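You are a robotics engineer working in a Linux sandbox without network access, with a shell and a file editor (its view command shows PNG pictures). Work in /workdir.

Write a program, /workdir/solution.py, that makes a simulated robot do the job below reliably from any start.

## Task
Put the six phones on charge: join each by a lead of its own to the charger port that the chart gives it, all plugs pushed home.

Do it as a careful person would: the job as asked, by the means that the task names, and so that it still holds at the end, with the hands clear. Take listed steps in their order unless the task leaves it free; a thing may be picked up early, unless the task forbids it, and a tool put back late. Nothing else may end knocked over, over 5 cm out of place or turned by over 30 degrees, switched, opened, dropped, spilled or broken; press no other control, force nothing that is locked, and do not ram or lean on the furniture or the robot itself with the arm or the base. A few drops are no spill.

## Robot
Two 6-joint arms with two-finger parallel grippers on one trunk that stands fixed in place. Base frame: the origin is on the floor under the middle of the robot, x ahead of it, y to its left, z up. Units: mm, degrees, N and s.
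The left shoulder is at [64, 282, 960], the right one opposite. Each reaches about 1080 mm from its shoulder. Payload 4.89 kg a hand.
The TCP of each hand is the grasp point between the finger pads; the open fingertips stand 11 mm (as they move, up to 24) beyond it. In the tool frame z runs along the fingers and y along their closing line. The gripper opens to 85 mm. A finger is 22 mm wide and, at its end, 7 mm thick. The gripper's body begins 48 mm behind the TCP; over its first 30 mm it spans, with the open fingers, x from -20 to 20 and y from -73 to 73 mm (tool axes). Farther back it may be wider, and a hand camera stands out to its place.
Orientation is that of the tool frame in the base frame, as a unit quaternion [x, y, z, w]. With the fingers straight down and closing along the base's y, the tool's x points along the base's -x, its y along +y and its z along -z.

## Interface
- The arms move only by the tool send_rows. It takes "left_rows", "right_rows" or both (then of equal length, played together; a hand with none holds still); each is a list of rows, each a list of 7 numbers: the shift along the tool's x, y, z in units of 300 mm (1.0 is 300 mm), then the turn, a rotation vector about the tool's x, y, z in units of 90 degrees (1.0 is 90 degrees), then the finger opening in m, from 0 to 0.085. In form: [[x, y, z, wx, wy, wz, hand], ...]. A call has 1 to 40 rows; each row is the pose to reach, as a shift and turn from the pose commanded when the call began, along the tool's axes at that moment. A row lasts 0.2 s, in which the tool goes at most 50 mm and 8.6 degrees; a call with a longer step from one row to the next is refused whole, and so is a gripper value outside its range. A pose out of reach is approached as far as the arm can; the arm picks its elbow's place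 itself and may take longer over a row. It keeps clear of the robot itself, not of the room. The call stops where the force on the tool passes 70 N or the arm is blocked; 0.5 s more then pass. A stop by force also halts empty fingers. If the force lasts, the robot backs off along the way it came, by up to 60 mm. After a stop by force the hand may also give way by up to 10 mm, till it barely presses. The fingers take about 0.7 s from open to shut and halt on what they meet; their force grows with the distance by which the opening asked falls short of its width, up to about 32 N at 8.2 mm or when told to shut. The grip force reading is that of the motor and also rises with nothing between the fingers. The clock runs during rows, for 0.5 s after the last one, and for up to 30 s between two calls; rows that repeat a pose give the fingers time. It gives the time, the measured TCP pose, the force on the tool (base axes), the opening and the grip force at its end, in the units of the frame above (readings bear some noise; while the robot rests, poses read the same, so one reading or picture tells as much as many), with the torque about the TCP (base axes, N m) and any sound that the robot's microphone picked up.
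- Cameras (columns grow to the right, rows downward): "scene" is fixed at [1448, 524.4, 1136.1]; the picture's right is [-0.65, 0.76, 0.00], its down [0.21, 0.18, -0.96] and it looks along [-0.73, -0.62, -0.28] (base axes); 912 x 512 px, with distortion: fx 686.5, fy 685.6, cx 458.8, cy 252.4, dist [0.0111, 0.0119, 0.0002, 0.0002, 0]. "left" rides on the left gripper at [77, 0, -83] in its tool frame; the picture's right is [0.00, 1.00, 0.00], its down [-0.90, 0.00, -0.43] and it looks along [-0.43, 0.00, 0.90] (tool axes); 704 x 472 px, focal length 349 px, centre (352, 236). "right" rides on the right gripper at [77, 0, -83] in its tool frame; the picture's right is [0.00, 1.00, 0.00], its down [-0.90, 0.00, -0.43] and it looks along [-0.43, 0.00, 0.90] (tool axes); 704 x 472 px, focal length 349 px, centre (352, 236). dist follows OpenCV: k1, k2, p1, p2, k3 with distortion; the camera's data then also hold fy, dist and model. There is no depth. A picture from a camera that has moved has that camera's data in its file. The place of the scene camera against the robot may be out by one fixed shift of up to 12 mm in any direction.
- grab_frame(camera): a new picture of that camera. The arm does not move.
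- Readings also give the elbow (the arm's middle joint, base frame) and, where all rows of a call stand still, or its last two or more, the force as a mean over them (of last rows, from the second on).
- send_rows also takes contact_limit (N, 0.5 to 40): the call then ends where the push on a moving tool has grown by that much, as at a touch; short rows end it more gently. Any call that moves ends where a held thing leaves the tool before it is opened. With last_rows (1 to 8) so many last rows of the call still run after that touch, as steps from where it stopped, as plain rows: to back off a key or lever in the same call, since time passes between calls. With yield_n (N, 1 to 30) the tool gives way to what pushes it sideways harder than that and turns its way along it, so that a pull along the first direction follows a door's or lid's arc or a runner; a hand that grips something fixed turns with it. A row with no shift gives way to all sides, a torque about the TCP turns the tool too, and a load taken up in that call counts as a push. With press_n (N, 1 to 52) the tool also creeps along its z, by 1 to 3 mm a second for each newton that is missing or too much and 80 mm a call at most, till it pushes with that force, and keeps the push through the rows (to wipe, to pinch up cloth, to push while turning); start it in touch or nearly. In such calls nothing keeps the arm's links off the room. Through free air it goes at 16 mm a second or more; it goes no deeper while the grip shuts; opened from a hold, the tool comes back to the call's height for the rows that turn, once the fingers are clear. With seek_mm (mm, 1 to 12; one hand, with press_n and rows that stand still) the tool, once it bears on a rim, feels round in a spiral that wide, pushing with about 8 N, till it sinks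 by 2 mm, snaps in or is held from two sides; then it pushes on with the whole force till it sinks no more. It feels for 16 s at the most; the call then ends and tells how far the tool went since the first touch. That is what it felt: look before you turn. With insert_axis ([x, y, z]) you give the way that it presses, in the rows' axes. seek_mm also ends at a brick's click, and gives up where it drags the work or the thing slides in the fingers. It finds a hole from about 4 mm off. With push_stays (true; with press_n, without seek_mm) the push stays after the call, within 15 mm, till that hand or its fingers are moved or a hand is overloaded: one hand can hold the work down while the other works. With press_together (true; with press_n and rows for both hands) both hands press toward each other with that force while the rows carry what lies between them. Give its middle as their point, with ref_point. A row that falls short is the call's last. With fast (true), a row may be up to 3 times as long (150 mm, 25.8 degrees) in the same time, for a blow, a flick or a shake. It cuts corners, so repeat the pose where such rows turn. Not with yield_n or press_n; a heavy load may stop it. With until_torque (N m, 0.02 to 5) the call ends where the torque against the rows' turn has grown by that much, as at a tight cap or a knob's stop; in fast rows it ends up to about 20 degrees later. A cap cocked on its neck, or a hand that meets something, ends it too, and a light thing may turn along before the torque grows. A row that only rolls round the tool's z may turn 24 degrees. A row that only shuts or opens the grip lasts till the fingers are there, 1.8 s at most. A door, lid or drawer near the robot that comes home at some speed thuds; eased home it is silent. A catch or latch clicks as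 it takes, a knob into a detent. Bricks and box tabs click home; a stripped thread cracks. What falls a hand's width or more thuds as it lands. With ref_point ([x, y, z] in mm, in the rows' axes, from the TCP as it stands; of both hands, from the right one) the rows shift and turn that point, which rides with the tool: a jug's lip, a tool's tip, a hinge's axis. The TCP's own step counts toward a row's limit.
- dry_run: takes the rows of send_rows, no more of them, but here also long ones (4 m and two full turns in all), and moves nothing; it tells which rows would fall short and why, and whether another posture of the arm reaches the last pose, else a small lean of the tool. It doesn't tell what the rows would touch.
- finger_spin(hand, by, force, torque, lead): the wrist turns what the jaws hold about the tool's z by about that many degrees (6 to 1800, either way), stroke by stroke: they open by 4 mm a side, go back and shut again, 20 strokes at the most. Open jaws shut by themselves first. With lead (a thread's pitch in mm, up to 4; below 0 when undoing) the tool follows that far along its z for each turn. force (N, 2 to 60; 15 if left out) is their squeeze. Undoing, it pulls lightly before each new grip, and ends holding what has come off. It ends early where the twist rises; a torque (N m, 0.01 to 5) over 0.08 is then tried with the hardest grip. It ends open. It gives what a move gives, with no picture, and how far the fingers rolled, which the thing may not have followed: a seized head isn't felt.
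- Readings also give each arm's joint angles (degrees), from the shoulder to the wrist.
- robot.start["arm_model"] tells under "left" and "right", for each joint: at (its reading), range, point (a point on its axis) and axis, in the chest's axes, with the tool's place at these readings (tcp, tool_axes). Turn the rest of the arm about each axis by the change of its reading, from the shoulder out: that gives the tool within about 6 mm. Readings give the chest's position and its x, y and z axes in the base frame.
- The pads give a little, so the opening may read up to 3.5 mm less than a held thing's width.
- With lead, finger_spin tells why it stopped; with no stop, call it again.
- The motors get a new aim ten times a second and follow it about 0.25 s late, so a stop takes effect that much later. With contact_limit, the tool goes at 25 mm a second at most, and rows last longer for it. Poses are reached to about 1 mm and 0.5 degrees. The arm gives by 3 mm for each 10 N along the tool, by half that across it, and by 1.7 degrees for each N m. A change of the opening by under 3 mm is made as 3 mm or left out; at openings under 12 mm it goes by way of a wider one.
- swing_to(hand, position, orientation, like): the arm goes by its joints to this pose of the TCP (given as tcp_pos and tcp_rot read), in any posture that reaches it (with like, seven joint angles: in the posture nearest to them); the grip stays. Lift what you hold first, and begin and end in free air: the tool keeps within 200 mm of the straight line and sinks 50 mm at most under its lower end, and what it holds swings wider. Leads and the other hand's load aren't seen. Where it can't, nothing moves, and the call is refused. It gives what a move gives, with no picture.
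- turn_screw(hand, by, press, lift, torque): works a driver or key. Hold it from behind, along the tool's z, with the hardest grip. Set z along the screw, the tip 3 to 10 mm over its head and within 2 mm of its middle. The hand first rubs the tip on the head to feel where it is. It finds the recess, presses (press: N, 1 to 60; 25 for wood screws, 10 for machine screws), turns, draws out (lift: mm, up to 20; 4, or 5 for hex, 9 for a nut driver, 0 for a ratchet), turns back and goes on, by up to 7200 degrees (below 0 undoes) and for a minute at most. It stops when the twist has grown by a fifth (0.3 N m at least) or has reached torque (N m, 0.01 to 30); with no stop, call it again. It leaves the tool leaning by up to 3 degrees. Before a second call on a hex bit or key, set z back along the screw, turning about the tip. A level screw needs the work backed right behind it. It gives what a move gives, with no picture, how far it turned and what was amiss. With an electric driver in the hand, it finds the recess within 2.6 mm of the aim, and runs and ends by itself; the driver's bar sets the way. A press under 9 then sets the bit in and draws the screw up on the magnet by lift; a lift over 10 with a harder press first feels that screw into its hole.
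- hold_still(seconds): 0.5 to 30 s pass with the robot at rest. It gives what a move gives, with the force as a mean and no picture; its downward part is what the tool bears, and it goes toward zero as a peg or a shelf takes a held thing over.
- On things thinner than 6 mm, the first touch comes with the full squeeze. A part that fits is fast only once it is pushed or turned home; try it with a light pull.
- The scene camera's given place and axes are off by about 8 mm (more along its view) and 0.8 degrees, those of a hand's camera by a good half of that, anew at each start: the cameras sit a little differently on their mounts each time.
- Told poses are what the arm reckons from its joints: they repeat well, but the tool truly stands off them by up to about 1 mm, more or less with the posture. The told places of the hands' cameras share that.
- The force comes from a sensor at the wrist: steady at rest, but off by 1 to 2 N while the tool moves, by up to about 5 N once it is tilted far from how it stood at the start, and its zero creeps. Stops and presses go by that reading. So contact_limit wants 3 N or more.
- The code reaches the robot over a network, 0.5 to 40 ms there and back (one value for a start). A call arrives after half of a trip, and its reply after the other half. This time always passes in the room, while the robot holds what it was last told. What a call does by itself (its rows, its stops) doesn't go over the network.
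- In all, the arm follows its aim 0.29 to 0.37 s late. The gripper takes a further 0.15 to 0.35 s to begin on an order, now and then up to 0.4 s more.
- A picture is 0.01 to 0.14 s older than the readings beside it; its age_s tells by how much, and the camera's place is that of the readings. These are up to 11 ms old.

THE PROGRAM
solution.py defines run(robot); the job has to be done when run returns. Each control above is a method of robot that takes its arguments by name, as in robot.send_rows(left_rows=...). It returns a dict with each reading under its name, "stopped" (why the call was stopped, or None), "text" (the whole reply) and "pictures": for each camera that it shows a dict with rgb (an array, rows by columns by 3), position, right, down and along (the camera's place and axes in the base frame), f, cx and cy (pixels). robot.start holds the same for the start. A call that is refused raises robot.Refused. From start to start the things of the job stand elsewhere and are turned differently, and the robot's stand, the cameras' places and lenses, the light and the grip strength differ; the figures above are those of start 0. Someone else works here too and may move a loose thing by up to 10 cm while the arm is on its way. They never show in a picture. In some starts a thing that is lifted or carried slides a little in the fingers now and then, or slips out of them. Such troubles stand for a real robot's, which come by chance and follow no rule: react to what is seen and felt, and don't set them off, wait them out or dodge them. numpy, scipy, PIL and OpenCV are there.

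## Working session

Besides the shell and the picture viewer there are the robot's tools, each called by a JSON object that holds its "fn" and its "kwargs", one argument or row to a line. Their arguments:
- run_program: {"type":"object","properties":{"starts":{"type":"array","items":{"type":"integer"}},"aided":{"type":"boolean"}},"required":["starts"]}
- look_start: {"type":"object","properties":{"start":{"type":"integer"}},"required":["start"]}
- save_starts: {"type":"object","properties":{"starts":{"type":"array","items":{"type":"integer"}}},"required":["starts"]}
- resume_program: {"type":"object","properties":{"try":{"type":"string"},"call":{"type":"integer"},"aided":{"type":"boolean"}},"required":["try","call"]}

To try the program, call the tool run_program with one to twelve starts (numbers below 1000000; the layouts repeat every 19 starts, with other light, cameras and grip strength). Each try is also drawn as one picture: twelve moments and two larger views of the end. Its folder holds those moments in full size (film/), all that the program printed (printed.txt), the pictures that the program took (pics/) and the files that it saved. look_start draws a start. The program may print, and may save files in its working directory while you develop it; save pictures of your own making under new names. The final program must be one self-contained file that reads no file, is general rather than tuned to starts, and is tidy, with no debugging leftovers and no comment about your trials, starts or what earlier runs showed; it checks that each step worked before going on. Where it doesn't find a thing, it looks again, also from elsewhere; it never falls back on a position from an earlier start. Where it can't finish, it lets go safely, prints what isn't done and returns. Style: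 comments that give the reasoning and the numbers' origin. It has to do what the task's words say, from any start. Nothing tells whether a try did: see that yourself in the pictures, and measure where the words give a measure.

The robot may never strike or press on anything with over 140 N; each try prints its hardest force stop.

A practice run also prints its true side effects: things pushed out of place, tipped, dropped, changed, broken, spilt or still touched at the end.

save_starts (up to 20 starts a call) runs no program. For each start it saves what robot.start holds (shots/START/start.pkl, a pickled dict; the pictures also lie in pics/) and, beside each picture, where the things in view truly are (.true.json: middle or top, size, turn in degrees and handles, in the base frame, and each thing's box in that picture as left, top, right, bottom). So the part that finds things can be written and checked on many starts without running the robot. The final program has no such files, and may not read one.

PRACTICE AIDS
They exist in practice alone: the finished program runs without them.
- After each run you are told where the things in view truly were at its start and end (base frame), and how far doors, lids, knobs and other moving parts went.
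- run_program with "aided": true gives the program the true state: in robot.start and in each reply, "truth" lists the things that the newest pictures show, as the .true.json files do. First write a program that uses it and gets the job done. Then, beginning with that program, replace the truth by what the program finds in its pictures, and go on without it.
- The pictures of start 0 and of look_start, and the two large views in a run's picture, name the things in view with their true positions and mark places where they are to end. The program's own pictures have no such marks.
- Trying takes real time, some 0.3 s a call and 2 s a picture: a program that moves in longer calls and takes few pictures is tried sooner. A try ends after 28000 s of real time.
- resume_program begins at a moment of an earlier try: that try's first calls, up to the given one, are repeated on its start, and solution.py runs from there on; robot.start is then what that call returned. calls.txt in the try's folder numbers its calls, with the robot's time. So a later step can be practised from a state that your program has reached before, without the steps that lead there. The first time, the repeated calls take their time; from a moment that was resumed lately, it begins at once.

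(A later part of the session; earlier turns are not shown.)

```bash
cd /workdir && cat src/60_skills.py
```

```text
# --------------------------------------------------------------------------- handling a plug

CARRY_HEIGHT = 92.0  # of the fingertips: over the phones and the cables that hang from them
GIVE = 0.42  # mm that the hand gives for each N along a plug, as read after pushes
FOLLOWS = 0.92  # the share of a fingertip's way that a plug pressed under it goes along

# The gripper as boxes: half width, half depth less half the opening, and the span along the tool.
HULL = np.array([(11, 6, 5, 24.8), (11, 9, -13, 5), (14, 30, -48, -13), (20, 55, -78, -48),
                 (40, 35, -150, -78), (55, 45, -300, -150)])
FINGER_FRONT = np.array([-FINGER_WIDTH / 2, 0, FINGER_LENGTH])  # between the tips' front corners


class End:
    """One end of a lead, followed from picture to picture and into its hole."""

    def __init__(self, plug):
        self.plug, self.kind, self.white = plug, plug.kind, plug.white  # as last seen
        self.twin = self.hole = None
        self.in_sight = True
        self.stuck = False  # it could not be taken where it lies now
        self.failures = self.shifts = 0


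class Hold:
    """An end in the fingers.  `front` is the middle of its body's front face in the tool's axes;
    the plug is level when the hand has this pitch and roll."""

    def __init__(self, end, front, pitch, roll=0.0):
        self.end, self.kind = end, end.kind
        self.front, self.pitch, self.roll = front, pitch, roll


class Grasp:
    """A way to take a plug by its flanks: with this turn, pitch and roll against the plug."""

    def __init__(self, plug, turn, pitch, roll, table):
        self.turn, self.pitch, self.roll = turn, pitch, roll
        kind, skew, heading = plug.kind, np.radians(abs(turn)), plug.heading + turn
        self.opening = kind.width * np.cos(skew) + 30 * np.sin(skew) + 8
        self.axes = hand_frame(heading, pitch + plug.tilt, roll)
        # The fingers stay 3 mm short of the plug's front, and more where they lean over it.
        lead = 3 + 18 * np.tan(np.radians(pitch)) - kind.length / 2
        corner = plug.middle + hand_frame(heading, plug.tilt) @ [lead, 0, kind.height / 2 - 0.4]
        lowest = min((self.axes @ [x * FINGER_WIDTH, y * (self.opening / 2 + FINGER_THICK), 0])[2]
                     for x in (0, 1) for y in (-1, 1))
        corner[2] = max(corner[2], table + 0.4 - lowest)
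        self.pos = corner - self.axes @ FINGER_FRONT
        # When rolled, the upper finger must still meet 3 mm of the flank.
        raised = ((self.opening + kind.width) / 2 + FINGER_THICK) * np.sin(np.radians(roll))
        self.bites = raised < kind.height - 3


def touches(pos, axes, opening, points, girths):
    """Whether the gripper at this pose comes within their girths of any of the points."""
    x, y, z = ((points - pos) @ axes).T[..., None]
    width, depth, back, front = HULL.T
    girths = girths[:, None]
    return ((abs(x) < width + 1) & (abs(y) < depth + opening / 2 + girths)
            & (z > back) & (z < front + girths)).any()


class Handler(Surveyor):
    """The things that the hand can do with one plug."""

    def __init__(self, robot):
        super().__init__(robot)
        self.ends = []
        self.hold = None
        self.bias = 0.0  # by how much the holes were felt to lie across from their seen places

    def fits(self, pos, axes, opening, ends=()):
        """Whether the arm reaches this pose, clear of the chart, the furniture and these ends."""
        forearm = self.hand.forearm(pos, axes)
        if forearm is None or not self.chart.clears(*forearm):
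            return False
        hull = pos + np.array([[x * width, y * (depth + opening / 2), z]
                               for width, depth, back, front in HULL for x in (-1, 1)
                               for y in (-1, 0, 1) for z in np.linspace(back, front, 4)]) @ axes.T
        return not (self.station.holds(hull, 0.5).any()
                    or any(touches(pos, axes, opening, *end.plug.spine()) for end in ends))

    def others(self, end):
        return [other for other in self.ends if other is not end]

    def seated(self):
        return [end for end in self.ends if end.hole]

    def rise(self, **options):
        """Lift the hand along its fingers to the carrying height; tell whether it got there."""
        hand = self.hand
        lift = self.station.table + CARRY_HEIGHT + FINGER_LENGTH - hand.pos[2]
        away = -hand.axes[:, 2] * lift / max(-hand.axes[2, 2], 0.6)
        return lift <= 0 or hand.travel(leg(hand.pos + min(lift, 10) * UP, step=5),
                                        leg(hand.pos + away, step=30), **options)

    def above(self, pos, heading, pitch=0.0, roll=0.0):
        """The leg to the carrying height over a pose."""
        over = np.append(pos[:2], self.station.table + CARRY_HEIGHT + FINGER_LENGTH)
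        return leg(over, self.hand.leaned(over, heading, pitch, roll), step=35)

    def close_look(self, point, aside=0.0):
        """Look at a place on the table from 200 mm, with the open fingers over all cables."""
        heading = self.station.heading
        for roll in range(0, 50, 4):
            axes = hand_frame(heading, 0, roll)
            pos = point + aside * self.station.across - (105 + 1.5 * roll) * axes[:, 2]
            if self.hand.forearm(pos, axes) is not None:
                break
        return Tabletop(self.look_from(pos, heading, 0, roll), self.station)

    def plan_grasp(self, plug, pitches, others):
        """The least skewed grasp that the arm can make among these other ends, or None.

        The pads square a plug that lies up to 10 degrees off their line or 6 degrees off level.
        """
        choices = itertools.product(range(-10, 11, 5), pitches, range(0, 7, 2))
        for choice in sorted(choices, key=lambda choice: np.square(choice) @ [1, 0.5, 6]):
            grasp = Grasp(plug, *choice, self.station.table)
            if grasp.bites and self.fits(grasp.pos, grasp.axes, grasp.opening, others):
                return grasp
        return None

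    def come_over(self, end, over, axes, top):
        """Bring the shut fingers to just above a plug; `top` is a close view of it.

        They come down where the least is seen beside the plug and only then pass over it, and so
        push aside any cable that hangs or lies above it.
        """
        hand = self.hand
        sideways, along = direction(end.plug.heading - 90), direction(end.plug.heading)

        def clutter(offset):
            patch = grid(end.plug.middle + offset * sideways, sideways, along, range(-8, 9), range(-16, 20))
            return (top.read(top.cover, patch).mean() + abs(offset) / 400
                    + (not self.fits(over + offset * sideways, axes, 0, self.seated())))

        offset = min((-16, 16, -22, 22, -28, 28, 0), key=clutter)
        entry = over + offset * sideways
        hand.move(leg(entry - 85 * axes[:, 2] / -axes[2, 2], axes, 0, dwell=2),
                  leg(entry - 35 * axes[:, 2], step=30))
        hand.travel(leg(entry, step=5, dwell=1), leg(over, step=5, dwell=1), contact_limit=5)
        log('  entry', offset, hand.pos - over)  #D
        if np.linalg.norm(hand.pos - over) > 4:
            raise Trouble('the way to the %s plug is barred' % end.kind.name)

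    def take(self, end, grasp, top):
        """Pick a plug off the table."""
        hand, kind, plug = self.hand, end.kind, end.plug
        log('take', plug, grasp.turn, grasp.pitch, grasp.roll)  #D
        self.come_over(end, grasp.pos + (kind.height + 1.5) * UP, grasp.axes, top)
        hand.grip(grasp.opening)
        if not hand.travel(leg(grasp.pos, step=2), contact_limit=4):
            # They stand on something; if that is a cable, they can pass over it and still bite.
            if hand.pos[2] - grasp.pos[2] > CABLE_WIDTH + 1:
                raise Trouble('something lies beside the %s plug' % kind.name)
            hand.travel(leg(hand.pos + 0.4 * UP))
        hand.grip(0)
        if hand.gap > kind.width + 2.2 and hand.pos[2] < grasp.pos[2] + 2:
            # A cable is caught along with the plug: take the plug above it.
            hand.grip(grasp.opening)
            hand.travel(leg(grasp.pos + CABLE_WIDTH * UP))
            hand.grip(0)
        if not -1.5 < hand.gap - kind.width < 2.2:
            raise Trouble('the fingers closed to %.1f mm on the %s plug' % (hand.gap, kind.name))
        # The pads turn the plug about its middle until it lies square between them.
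        along = hand_frame(0, grasp.pitch).T @ direction(0)
        front = hand.axes.T @ (plug.middle - hand.pos) * [1, 0, 1] - kind.length / 2 * along
        log('hold', front, hand.gap)  #D
        self.hold = Hold(end, front, grasp.pitch)
        if not self.rise(contact_limit=6):
            raise Trouble('the %s plug is caught under something, or has slipped' % kind.name)
        if abs(hand.gap - kind.width) > 1.5:
            raise Trouble('the %s plug does not sit square in the fingers' % kind.name)

    def put_down(self, plug):
        """Lay the held end on the table, where this plug lies."""
        hand, hold = self.hand, self.hold
        log('put down', plug)  #D
        pos = plug.front - hand_frame(plug.heading, hold.pitch, hold.roll) @ hold.front
        if np.linalg.norm((pos - hand.pos)[:2]) > 12:
            self.rise()
            hand.travel(self.above(pos, plug.heading, hold.pitch, hold.roll), leg(dwell=1))
        axes = hand.leaned(pos + 20 * UP, plug.heading, hold.pitch, hold.roll)
        hand.travel(leg(pos + 20 * UP, axes, step=25, dwell=1))
        hand.travel(leg(pos - UP, step=3), contact_limit=4)
        hold.end.plug = plug
        self.let_go()

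    def let_go(self):
        self.hand.grip(min(self.hand.gap + 9, 85))
        self.hold = None
        self.rise()

    def slide(self, end, shift, turn, top):
        """Press a fingertip on a plug and draw it along over the table by this shift and turn.

        This needs no room beside the plug, and the hand may lean as far as the reach asks for.
        """
        hand, plug, way = self.hand, end.plug, shift / FOLLOWS
        # The finger begins on the plug's trailing side, as it creeps forward over it.
        sideways = direction(plug.heading - 90)
        early = np.clip((shift - way) @ sideways / 2, 2 - end.kind.width / 2, end.kind.width / 2 - 2)
        choices = itertools.product((0, 8, 16), range(-180, 180, 15), range(-42, 49, 6))
        for back, skew, roll in sorted(choices, key=lambda choice: (
                3 * choice[0] + abs(wrapped(2 * choice[1])) / 8 + abs(choice[2])
                + abs(wrapped(plug.heading + choice[1] - self.station.heading)) / 10)):
            spot = plug.at(end.kind.length / 2 + back) + early * sideways + end.kind.height / 2 * UP
            edge = [0, -np.sign(roll) * FINGER_THICK, FINGER_LENGTH]
            axes, last_axes = (hand_frame(plug.heading + skew + more, 0, roll) for more in (0, turn))
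            first, last = spot - axes @ edge, spot + way - last_axes @ edge
            if all(self.fits(*pose, 0, self.seated()) for pose in ((first, axes), (last, last_axes))):
                break
        else:
            raise Trouble('the %s plug at %s is out of reach' % (end.kind.name, plug.middle.round()))
        log('slide', plug, shift[:2], '%.0f' % turn, 'hand', back, skew, roll)  #D
        self.come_over(end, first + 2 * UP, axes, top)
        hand.travel(leg(first - 6 * UP, step=2), contact_limit=4)
        # 1.2 mm beyond the touch make some 4 N.  At over 10 mm a second the fingertip would skid.
        pressed = (hand.pos[2] - first[2] - 1.2) * UP
        log('  pressed', pressed[2])  #D
        hand.travel(leg(first + pressed, dwell=1), leg(last + pressed, last_axes, step=1.8, dwell=2),
                    leg(last + pressed + 5 * UP), contact_limit=12)
        end.plug = plug.moved(shift, turn)
        self.rise()

    def seat_pose(self, hole, front, pitch, roll):
        """The hand's pose when a plug that it holds so is home in this hole."""
        axes = hand_frame(self.station.heading, pitch, roll)
        return hole.place - axes @ front, axes

    def pitches_for(self, hole):
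        """With which pitches of the hand a plug from the table can be put into this hole."""
        good = []
        for pitch in (0, 5, 10, 15):
            front = np.array([-14.0, 0, 21]) - [0.3 * pitch, 0, 0]
            seat, axes = self.seat_pose(hole, front, pitch, 0)
            before = seat + (hole.kind.tip_length + 5) * self.station.ahead
            forearms = [self.hand.forearm(pos, hand_frame(self.station.heading, pitch, 1)) for pos in (seat, before)]
            if all(forearm is not None and self.chart.clears(*forearm) for forearm in forearms):
                good.append(pitch)
        return good

    def push(self, force, stretch):
        """Push the held plug along its axis during this leg; return whether it snapped in."""
        hand, heard, ahead = self.hand, len(self.hand.sounds), self.station.ahead
        hand.travel(stretch, press_n=force, insert_axis=[float(x) for x in hand.aim_axes.T @ -ahead])
        # The commanded pose now lies deeper than the hand, by what the arm gives.
        hand.aim = hand.pos - GIVE * (hand.force @ ahead) * ahead
        return any('snap' in sound for sound in hand.sounds[heard:])

    def push_home(self, hole):
        """Push home a plug whose tip is in the hole; return whether it snapped in.

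        The snap takes some 16 N.  A plug that is more than 3 degrees askew jams half way, so the
        hand then rocks about the opening, mostly so as to raise a plug's nose.
        """
        hand, station = self.hand, self.station
        if self.push(22, leg(dwell=6)):
            return True
        pos, axes = hand.pos, hand.axes
        for pitch, roll in ((0, 4), (0, -4), (-4, 0), (-8, 0), (4, 0), (0, 0)):
            turn = Rotation.from_rotvec(pitch * station.across + roll * station.ahead, degrees=True)
            to, to_axes = hole.place + turn.apply(pos - hole.place), turn.as_matrix() @ axes
            forearm = hand.forearm(to, to_axes)
            if forearm is not None and self.chart.clears(*forearm):
                slack = hand.aim + hand.aim_axes @ self.hold.front - (to + to_axes @ self.hold.front)
                snapped = self.push(22, leg(to + (slack @ station.ahead) * station.ahead, to_axes, step=1.5, dwell=3))
                log('  rock', pitch, roll, 'depth %.1f' % self.depth_in(hole), snapped)  #D
                if snapped:
                    return True
        return False

    def held_front(self):
        return self.hand.pos + self.hand.axes @ self.hold.front

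    def depth_in(self, hole):
        return self.hold.kind.tip_length - (self.held_front() - hole.place) @ self.station.ahead

    def insert(self, hole):
        """Put the held plug into the hole, push it home and let it go."""
        hand, station, hold = self.hand, self.station, self.hold
        seat, axes = self.seat_pose(hole, hold.front, hold.pitch, hold.roll)
        before = seat + self.bias * station.across + (hold.kind.tip_length + 4) * station.ahead
        log('insert', hole.name, seat, self.bias)  #D
        # The plug comes straight down just in front of the hole, so that it cannot drive a cable
        # before it; but it passes beside one that hangs from a phone above, and then nudges that.
        entry = before + 3 * station.ahead
        for other in self.holes:
            apart = (hole.place - other.place) @ station.across
            if other.end and abs(apart) < 24 and other.place[2] > hole.place[2] + 10:
                entry += (np.copysign(24, apart) - apart) * station.across
        hand.move(self.above(entry, station.heading, hold.pitch, hold.roll), leg(dwell=1),
                  leg(entry + 20 * UP, hand.leaned(entry, station.heading, hold.pitch, hold.roll), step=20))
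        if not hand.travel(leg(entry, step=5, dwell=1), leg(before, axes, step=5, dwell=1), contact_limit=6):
            raise Trouble('the way to %s is barred' % hole.name)
        self.peek()  #D
        # An opening's funnel takes a plug from 1.1 mm off, so tries 1.6 mm apart leave no gap.
        for aside, up in ((0, 0), (1, 0), (-1, 0), (0, 1), (0, -1), (1, 1), (-1, 1), (1, -1), (-1, -1)):
            if aside or up:
                self.draw_back(before)
                hand.move(leg(before + 1.6 * (aside * station.across + up * UP), axes, dwell=1))
            # A light push tells the hole from its rim; a phone slides back up to 2 mm under it.
            snapped = self.push(10, leg(dwell=6))
            log('  try', aside, up, 'depth %.1f' % self.depth_in(hole), snapped)  #D
            if snapped or self.depth_in(hole) > 2.2 and self.push_home(hole):
                self.bias += 0.5 * np.clip((hand.pos - seat) @ station.across - self.bias, -2, 2)
                hand.travel(leg(hand.pos, step=4, dwell=1))
                log('SEATED', hole.name, (aside, up), 'off', hand.pos - seat, 'F', hand.force)  #D
                front = np.append(self.held_front()[:2], hole.place[2])
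                hole.end, hold.end.hole = hold.end, hole
                hold.end.plug = Plug(hold.kind, front, station.heading, hold.end.white, 1.0)
                self.let_go()
                return
            if self.depth_in(hole) > 4 or self.depth_in(hole) < -2:
                break
        self.peek('failed')  #D
        self.draw_back(entry)
        hole.misses += 1
        raise Trouble('the plug does not go into %s' % hole.name)

    def draw_back(self, to):
        """Take the plug straight out of a hole, as far as `to` lies in front of it."""
        ahead = self.station.ahead
        self.hand.travel(leg(self.hand.pos + ((to - self.hand.pos) @ ahead) * ahead, step=6, dwell=1))

    def pull_leaning(self, end):
        """Take a seated plug with the hand leaning outward, and draw it out again.

        A plug picked off the table lies square to the fingers, so the hand must be upright to put
        it in, and upright it does not reach the farthest holes.  At 28 degrees the pads bear on
        two opposite edges of the body, straight across its diagonal, and so do not twist it.
        """
        hand, kind, front = self.hand, end.kind, end.plug.front
        axes = hand_frame(self.station.heading, 0, 28)
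        # 8.5 mm behind the body's front, the lower finger clears the shelf.
        pos = front - axes @ [-19.5, 0, 14]
        hand.move(leg(pos - 40 * axes[:, 2], axes, kind.width + 12, dwell=3))
        if not hand.travel(leg(pos, step=5, dwell=2), contact_limit=5):
            raise Trouble('the way to the plug in %s is barred' % end.hole.name)
        hand.grip(0)
        if abs(hand.gap - np.hypot(kind.width, kind.height)) > 2:
            raise Trouble('the fingers closed to %.1f mm on the seated plug' % hand.gap)
        self.hold = Hold(end, hand.axes.T @ (front - hand.pos) * [1, 0, 1], 0, 28)
        end.hole.end = end.hole = None
        heard = len(hand.sounds)
        hand.move(leg(hand.pos + 22 * self.station.ahead, step=3, dwell=1))
        del hand.sounds[heard:]
```

```bash
cd /workdir && cat src/70_job.py dev/debug.py
```

```text
# ------------------------------------------------------------------------------------ the job

class Job(Handler):
    """Chooses what to do next from fresh pictures, one plug at a time."""

    # Stands for a view of all the leads; the later ones are used when the first did not serve.
    OVERVIEWS = [(-10, 95, 290, 0, 10, 0), (70, 80, 270, 0, 10, 10), (-90, 90, 280, 0, 10, 0)]

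    def __init__(self, robot):
        super().__init__(robot)
        self.troubles = 0

    def across(self, point):
        return self.station.local(point)[0]

    def loose(self):
        return [end for end in self.ends if not end.hole]

    def overview(self):
        """Look at all the leads, and bring what is known of their ends up to date."""
        view, = self.look_around([self.OVERVIEWS[self.troubles % len(self.OVERVIEWS)]])
        top = Tabletop(view, self.station)
        # Plugs that are in their holes appear in the picture too, shifted by their height.
        seated = [top.as_seen(end.plug.at(back)) for end in self.seated() for back in (6, 18, 30)]
        plugs = [plug for plug in top.plugs()
                 if all(np.linalg.norm(plug.middle - place) > 11 for place in seated)]
        self.adopt(top, self.follow(top, plugs))
        log('overview', [end.plug if end.in_sight else ('?', end.plug) for end in self.loose()])  #D
        return top

    def follow(self, top, plugs):
        """Match the known loose ends with the plugs now seen; return the plugs left over.

        Most plugs stay where they were, so the cost soon levels off with distance: one that was
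        dragged far cannot take the place of one that lies still.  An end may also be hidden.
        """
        loose = self.loose()
        costs = np.full((len(loose), len(plugs) + len(loose)), 1.5)
        for (row, end), (column, plug) in itertools.product(enumerate(loose), enumerate(plugs)):
            distance = np.linalg.norm((plug.middle - end.plug.middle)[:2])
            costs[row, column] = (1 - np.exp(-distance / 25) + distance / 600
                                  + abs(wrapped(plug.heading - end.plug.heading)) / 900
                                  + 3 * max(0.65 - plug.score, 0)
                                  + 0.9 * (plug.white != end.white) + 0.4 * (plug.kind is not end.kind))
        columns = linear_sum_assignment(costs)[1]
        for end, column in zip(loose, columns):
            end.in_sight = column < len(plugs)
            if end.in_sight:
                end.plug = top.plug_near(plugs[column].middle, plugs[column].heading, [end.kind])
        return [plug for column, plug in enumerate(plugs) if column not in columns]

    def adopt(self, top, plugs):
        """Make leads of those plugs that a cable is seen to join.

        Where two cables run together, it helps that a lead's ends mostly lie near each other.
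        """
        wide, small = ([plug for plug in plugs if plug.kind is kind and plug.score > 0.5]
                       for kind in (WIDE, SMALL))
        if len(self.ends) >= len(self.holes) or not wide or not small:
            return
        likely = np.array([[
            (link + np.exp(-np.linalg.norm(one.middle - other.middle) / 80)
             + 3 * min(one.score, other.score, 0.65)) * (one.white == other.white)
            for link, other in zip(top.links(one.cable_end, one.heading, one.white, small), small)]
            for one in wide])
        log('adopt', wide, small, likely * 10)  #D
        for row, column in sorted(zip(*linear_sum_assignment(likely, maximize=True)),
                                  key=lambda pair: -likely[pair]):
            if likely[row, column] > 2.35 and len(self.ends) < len(self.holes):
                one, other = End(wide[row]), End(small[column])
                one.twin, other.twin = other, one
                self.ends += [one, other]

    def look_at(self, end):
        """Measure a loose plug in two close pictures; return the one that is from above."""
        plug = end.plug
        views = [self.close_look(plug.middle, aside) for aside in (-125, 0)]
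        slanted, seen = (view.plug_near(plug.middle, plug.heading, [end.kind]) for view in views)
        solid = in_space(seen, views[1].view.pos, slanted, views[0].view.pos)
        log('close', seen, slanted, solid)  #D
        for t in self.truth:  #D
            if 'plug' in t['name'] and np.linalg.norm(t['centre'] - seen.middle) < 15: log('   truth', t['name'], t['centre'] - solid.at((seen.kind.length - seen.kind.tip_length) / 2), (t['yaw'] - 90) % 360, 'tilt', 90 - t['tilt'])  #D
        if seen.score < 0.4:
            raise Trouble('the %s plug is not where it was seen' % end.kind.name)
        # Within the method's scatter, or where one picture is unclear, the plug is taken to lie flat.
        seen.front[2] = self.station.table + end.kind.height / 2
        if solid.score > 0.55 and 1.5 < solid.tilt < 30:
            seen.tilt = solid.tilt + 1.5
        end.plug = seen
        return views[1]

    def before_port(self, port, places, margin=0.0):
        """Which of these places a plug in that port would put out of the fingers' reach."""
        offsets = places - port.place
        return (abs(offsets @ self.station.across) < 21 + margin) & (offsets @ self.station.ahead < 53 + margin)

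    def in_the_way(self, plug, goals, other):
        """For which goals the plug, or the cable that it trails, would close in on the other."""
        spine = other.spine()[0][::3, :2]
        path = np.array([plug.at(back) + share * (1 - back / 130) * (goals - plug.middle)
                         for back in (5, 20, 45, 70) for share in (0, 0.25, 0.5, 0.75, 1)])[..., :2]
        apart = np.linalg.norm(path[..., None, :] - spine, axis=-1).min(-1).reshape(4, 5, -1)
        room = np.array([25, 25, 12, 12])[:, None]
        return (apart[:, 1:].min(1) < np.minimum(room, apart[:, 0] - 1)).any(0) | (apart[:2, -1].min(0) < 23)

    def better_place(self, end, top, pitches, port, claims):
        """The plug as it would lie at the nearest place where it can be taken squarely.

        It keeps clear of `port`, and of the ways that other plugs claim for themselves.
        """
        station, plug = self.station, end.plug
        places = grid(station.at(0, 0, end.kind.height / 2), station.across, station.ahead,
                      np.arange(-215, 230, 5), np.arange(36, 190, 5)).reshape(-1, 3)
        clutter = np.where(top.on_table > 0, top.cover, 1).astype(np.float32)
        cv2.line(clutter, *top.cells(plug.at(np.array([[-8], [55]]))).round().astype(int).tolist(),
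                 0, int(22 / top.STEP))
        clutter = cv2.blur(clutter, (int(40 / top.STEP), int(36 / top.STEP)))
        distances = np.linalg.norm(places - plug.middle, axis=1)
        costs = distances + 200 * top.read(clutter, places[None])[0]
        costs += 1000 * (distances < 15)
        for hole in self.holes:
            if hole is port or hole.kind is WIDE and hole.end:
                costs += 1000 * self.before_port(hole, places, 9)
        for other in self.loose():
            if other is not end:
                claimed = any(other is claimant for claimant, _ in claims)
                costs += (1000 if claimed else 90) * self.in_the_way(plug, places, other.plug)
        for index in np.argsort(costs):
            for heading in (np.clip(wrapped(plug.heading - station.heading), -25, 15), -20):
                laid = plug.moved(places[index] - plug.middle, station.heading + heading - plug.heading)
                # 8 mm of reach are kept in hand, since a plug never slides quite as it is meant to.
                grasp = Grasp(laid, 0, max(pitches), 4, station.table)
                if (self.hand.forearm(grasp.pos + 8 * station.across, grasp.axes) is not None
                        and self.plan_grasp(laid, pitches, self.seated())
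                        and not any(self.in_the_way(claimant.plug, goal[None], laid)[0]
                                    for claimant, goal in claims)):
                    return laid
        raise Trouble('there is no room for the %s plug' % end.kind.name)

    def shift(self, end, top, pitches, port, claims=()):
        """Slide a plug to a better place, or else first a plug that lies in its way there."""
        goal = self.better_place(end, top, pitches, port, claims)
        log('shift', end.plug, 'to', goal)  #D
        claims = [*claims, (end, goal.middle)]
        in_the_way = [other for other in self.loose() if all(other is not one for one, _ in claims)
                      and self.in_the_way(end.plug, goal.middle[None], other.plug)[0]]
        if in_the_way and len(claims) < 4:
            other = min(in_the_way, key=lambda other: np.linalg.norm(other.plug.middle - end.plug.middle))
            return self.shift(other, top, [0], port, claims)
        self.subject = end
        end.shifts += 1
        for _ in range(5):
            close = self.close_look(end.plug.middle)
            seen = close.plug_near(end.plug.middle, end.plug.heading, [end.kind])
            log('  at', seen)  #D
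            if seen.score < 0.45:
                break
            seen.front[2] = self.station.table + end.kind.height / 2
            end.plug = seen
            shift, turn = (goal.middle - seen.middle) * [1, 1, 0], wrapped(goal.heading - seen.heading)
            # Over a longer stroke the fingertip would creep off the plug.
            strokes = max(1, np.ceil(np.linalg.norm(shift) / 56), np.ceil(abs(turn) / 50))
            self.slide(end, shift / strokes, turn / strokes, close)
            end.stuck = False
            if strokes == 1:
                break

    def stand_in(self, hole):
        """The hole itself if an upright hand reaches it, else the nearest free one that it does."""
        spares = [other for other in self.holes
                  if other.kind is hole.kind and not other.end and self.pitches_for(other)]
        if not spares:
            raise Trouble('%s is out of reach' % hole.name)
        return min(spares, key=lambda other: np.linalg.norm(other.place - hole.place))

    def must_wait(self, socket):
        """Whether filling this socket now would stand in the way of the work that is left.

        Its cable would hang before the ports up to there, and the last socket within easy reach
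        is needed as a stand-in for one beyond it.
        """
        empty = [hole for hole in self.holes if not hole.end and hole is not socket]
        easy = [bool(self.pitches_for(hole)) for hole in empty if hole.kind is SMALL]
        return (any(hole.kind is WIDE and self.across(hole.place) < self.across(socket.place) + 24
                    for hole in empty)
                or bool(easy and not any(easy) and self.pitches_for(socket)))

    def choose(self):
        """The end to deal with next and its hole.

        The ports are filled from the robot outward, each from the nearest lead that is left, and
        each lead's phone follows as soon as it may.  So the finished loops, which stand in the
        air, keep clear of most of the plugs that still lie on the table.
        """
        moves = [(1000 * self.must_wait(end.twin.hole.partner) - 300, end, end.twin.hole.partner)
                 for end in self.ends if end.kind is SMALL and end.twin.hole
                 and end.hole is not end.twin.hole.partner]
        ports = [hole for hole in self.holes if hole.kind is WIDE and not hole.end]
        if ports:
            port = min(ports, key=lambda hole: self.across(hole.place))
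            moves += [(self.across(end.plug.middle + end.twin.plug.middle - self.station.origin) / 2, end, port)
                      for end in self.loose() if end.kind is WIDE]
        if not moves:
            raise Trouble('no free lead is to be seen')
        return min(moves, key=lambda move: move[0] + 40 * max(move[1].failures - 2, 0) ** 2)[1:]

    def step(self):
        """Do the next thing toward filling a hole."""
        parked = [end for end in self.seated() if end.kind is SMALL and end.hole is not end.twin.hole.partner]
        if parked:
            self.subject = parked[0]
            self.pull_leaning(parked[0])
            return self.insert(parked[0].twin.hole.partner)
        top = self.overview()
        end, hole = self.choose()
        self.subject = end
        log('=====', end.plug, 'for', hole.name)  #D
        if hole.misses and hole.kind is SMALL:
            self.measure_again(hole)
            hole.misses = 0
        target = self.stand_in(hole)
        pitches, port = self.pitches_for(target), hole if hole.kind is WIDE else None
        # A loose plug right before the port would end up under the one that goes in there.
        for other in self.loose():
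            if port and other is not end and other.shifts < 3 and self.before_port(port, other.plug.middle):
                return self.shift(other, top, [0], port)
        if end.stuck or not self.plan_grasp(end.plug, pitches, self.others(end)):
            return self.shift(end, top, pitches, None)
        close = self.look_at(end)
        grasp = self.plan_grasp(end.plug, pitches, self.others(end))
        end.stuck = True
        if grasp:
            self.source = end.plug
            self.take(end, grasp, close)
            end.stuck = False
            self.insert(target)

    def recover(self):
        """After a trouble: lay back a plug that is still held, and lift the hand."""
        if self.hold and self.hand.gap > 5:
            self.put_down(self.source)
        else:
            if self.hold:
                end = self.hold.end
                end.plug = end.plug.moved((self.held_front() - end.plug.front) * [1, 1, 0], 0)
            self.let_go()

    def done(self, hole):
        return bool(hole.end and hole.end.twin.hole is hole.partner)

    def work(self):
        self.survey()
        log('pitches', [(hole.name, self.pitches_for(hole)) for hole in self.holes])  #D
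        for _ in range(120):
            if all(self.done(hole) for hole in self.holes) or self.troubles > 30:
                break
            try:
                self.subject = None
                self.step()
            except Trouble as trouble:
                log('TROUBLE', trouble)  #D
                self.troubles += 1
                if self.subject:
                    self.subject.failures += 1
                self.recover()
        self.overview()


def run(robot):
    job = Job(robot)
    try:
        job.work()
    except Trouble as trouble:
        print('Stopped:', trouble)
    print('Not done:', [hole.name for hole in job.holes if not job.done(hole)])


class Counting:
    def __init__(self, robot): self.r, self.n, self.start = robot, 0, robot.start
    def __getattr__(self, name):
        def call(**kw):
            self.n += 1
            return getattr(self.r, name)(**kw)
        return call
def P2(p): return p and (p.kind.name, p.front, p.heading, p.white, p.score, p.tilt)
def P1(t): return t and Plug(WIDE if t[0] == 'wide' else SMALL, *t[1:])
def dump(job):
    st, H, E = job.station, job.holes, job.ends
    pickle.dump(dict(n=job.robot.n, mount=job.mount, station=(st.origin, st.heading, st.cast), chart=job.chart.__dict__,
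        holes=[(h.name, h.kind.name, h.place, H.index(h.partner)) for h in H],
        ends=[(P2(e.plug), e.white, E.index(e.twin), H.index(e.hole) if e.hole else None, e.failures, e.stuck) for e in E],
        source=P2(getattr(job, 'source', None)),
        extra={k: v for k, v in job.__dict__.items() if k in ('bias', 'troubles')}), open('state_%03d.pkl' % job.robot.n, 'wb'))
def restore(job, path):
    D = pickle.load(open(path, 'rb')); job.mount[:] = D['mount']; job.station = Station(*D['station'][:2]); job.station.cast = D['station'][2]
    job.chart = Chart.__new__(Chart); job.chart.__dict__ = D['chart']; job.__dict__.update(D['extra'])
    H = job.holes = [Hole(name, WIDE if kind == 'wide' else SMALL, place) for name, kind, place, _ in D['holes']]
    for h, d in zip(H, D['holes']): h.partner = H[d[3]]
    E = job.ends = [End(P1(d[0])) for d in D['ends']]
    for e, d in zip(E, D['ends']):
        e.white, e.twin, e.failures, e.stuck = d[1], E[d[2]], d[4], d[5]
        if d[3] is not None: e.hole = H[d[3]]; e.hole.end = e
    job.source = P1(D['source']); job.robot.n = D['n']; job.survey = lambda: None
def peek(job, tag=''):
    job.picture(); hand, hold = job.hand, job.hold
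    if hold:
        c = hand.pos + hand.axes @ hold.front + (hold.kind.length - hold.kind.tip_length) / 2 * job.station.ahead
        for t in job.truth:
            if t['name'].startswith(hold.kind.name) and np.linalg.norm(t['centre'] - c) < 14: log('   in hand', tag, t['centre'] - c, (t['yaw'] - 90) % 360, t['tilt'], t['foot_top_z'])
class Abort(Exception): pass
_step, _picture, _recover = Job.step, Surveyor.picture, Job.recover
def step(self, *a):
    dump(self); log('-- state', self.robot.n); self.n_steps = getattr(self, 'n_steps', 0) + 1
    if self.n_steps > MAX_STEPS: self.picture(); raise Abort
    return _step(self, *a)
def recover(self):
    self.n_troubles = getattr(self, 'n_troubles', 0) + 1
    if self.n_troubles > MAX_TROUBLES: self.picture(); raise Abort
    return _recover(self)
Job.step, Job.recover, Job.peek = step, recover, peek
MAX_TROUBLES, MAX_STEPS = 6, 32
def begin(robot):
    LOG[0] = open('log.txt', 'w', buffering=1)
    resumed = robot.start['clock'] > 0
    if 'arm_model' not in robot.start: robot.start['arm_model'] = {s: dict(point=[[60, y, 0]]) for s, y in (('left', 420), ('right', -420))}
    job = Job(Counting(robot))
    if resumed: restore(job, '/workdir/' + open('/workdir/dev/resume.txt').read().strip())
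    return job
def run(robot):
    job = begin(robot)
    try: job.work()
    except Trouble as trouble: print('Stopped:', trouble)
    except Abort: print('ABORT')
    print('Not done:', [hole.name for hole in job.holes if not hole.end], 'troubles', getattr(job, 'n_troubles', 0), [s for s in job.hand.sounds if 'snap' not in s])
```

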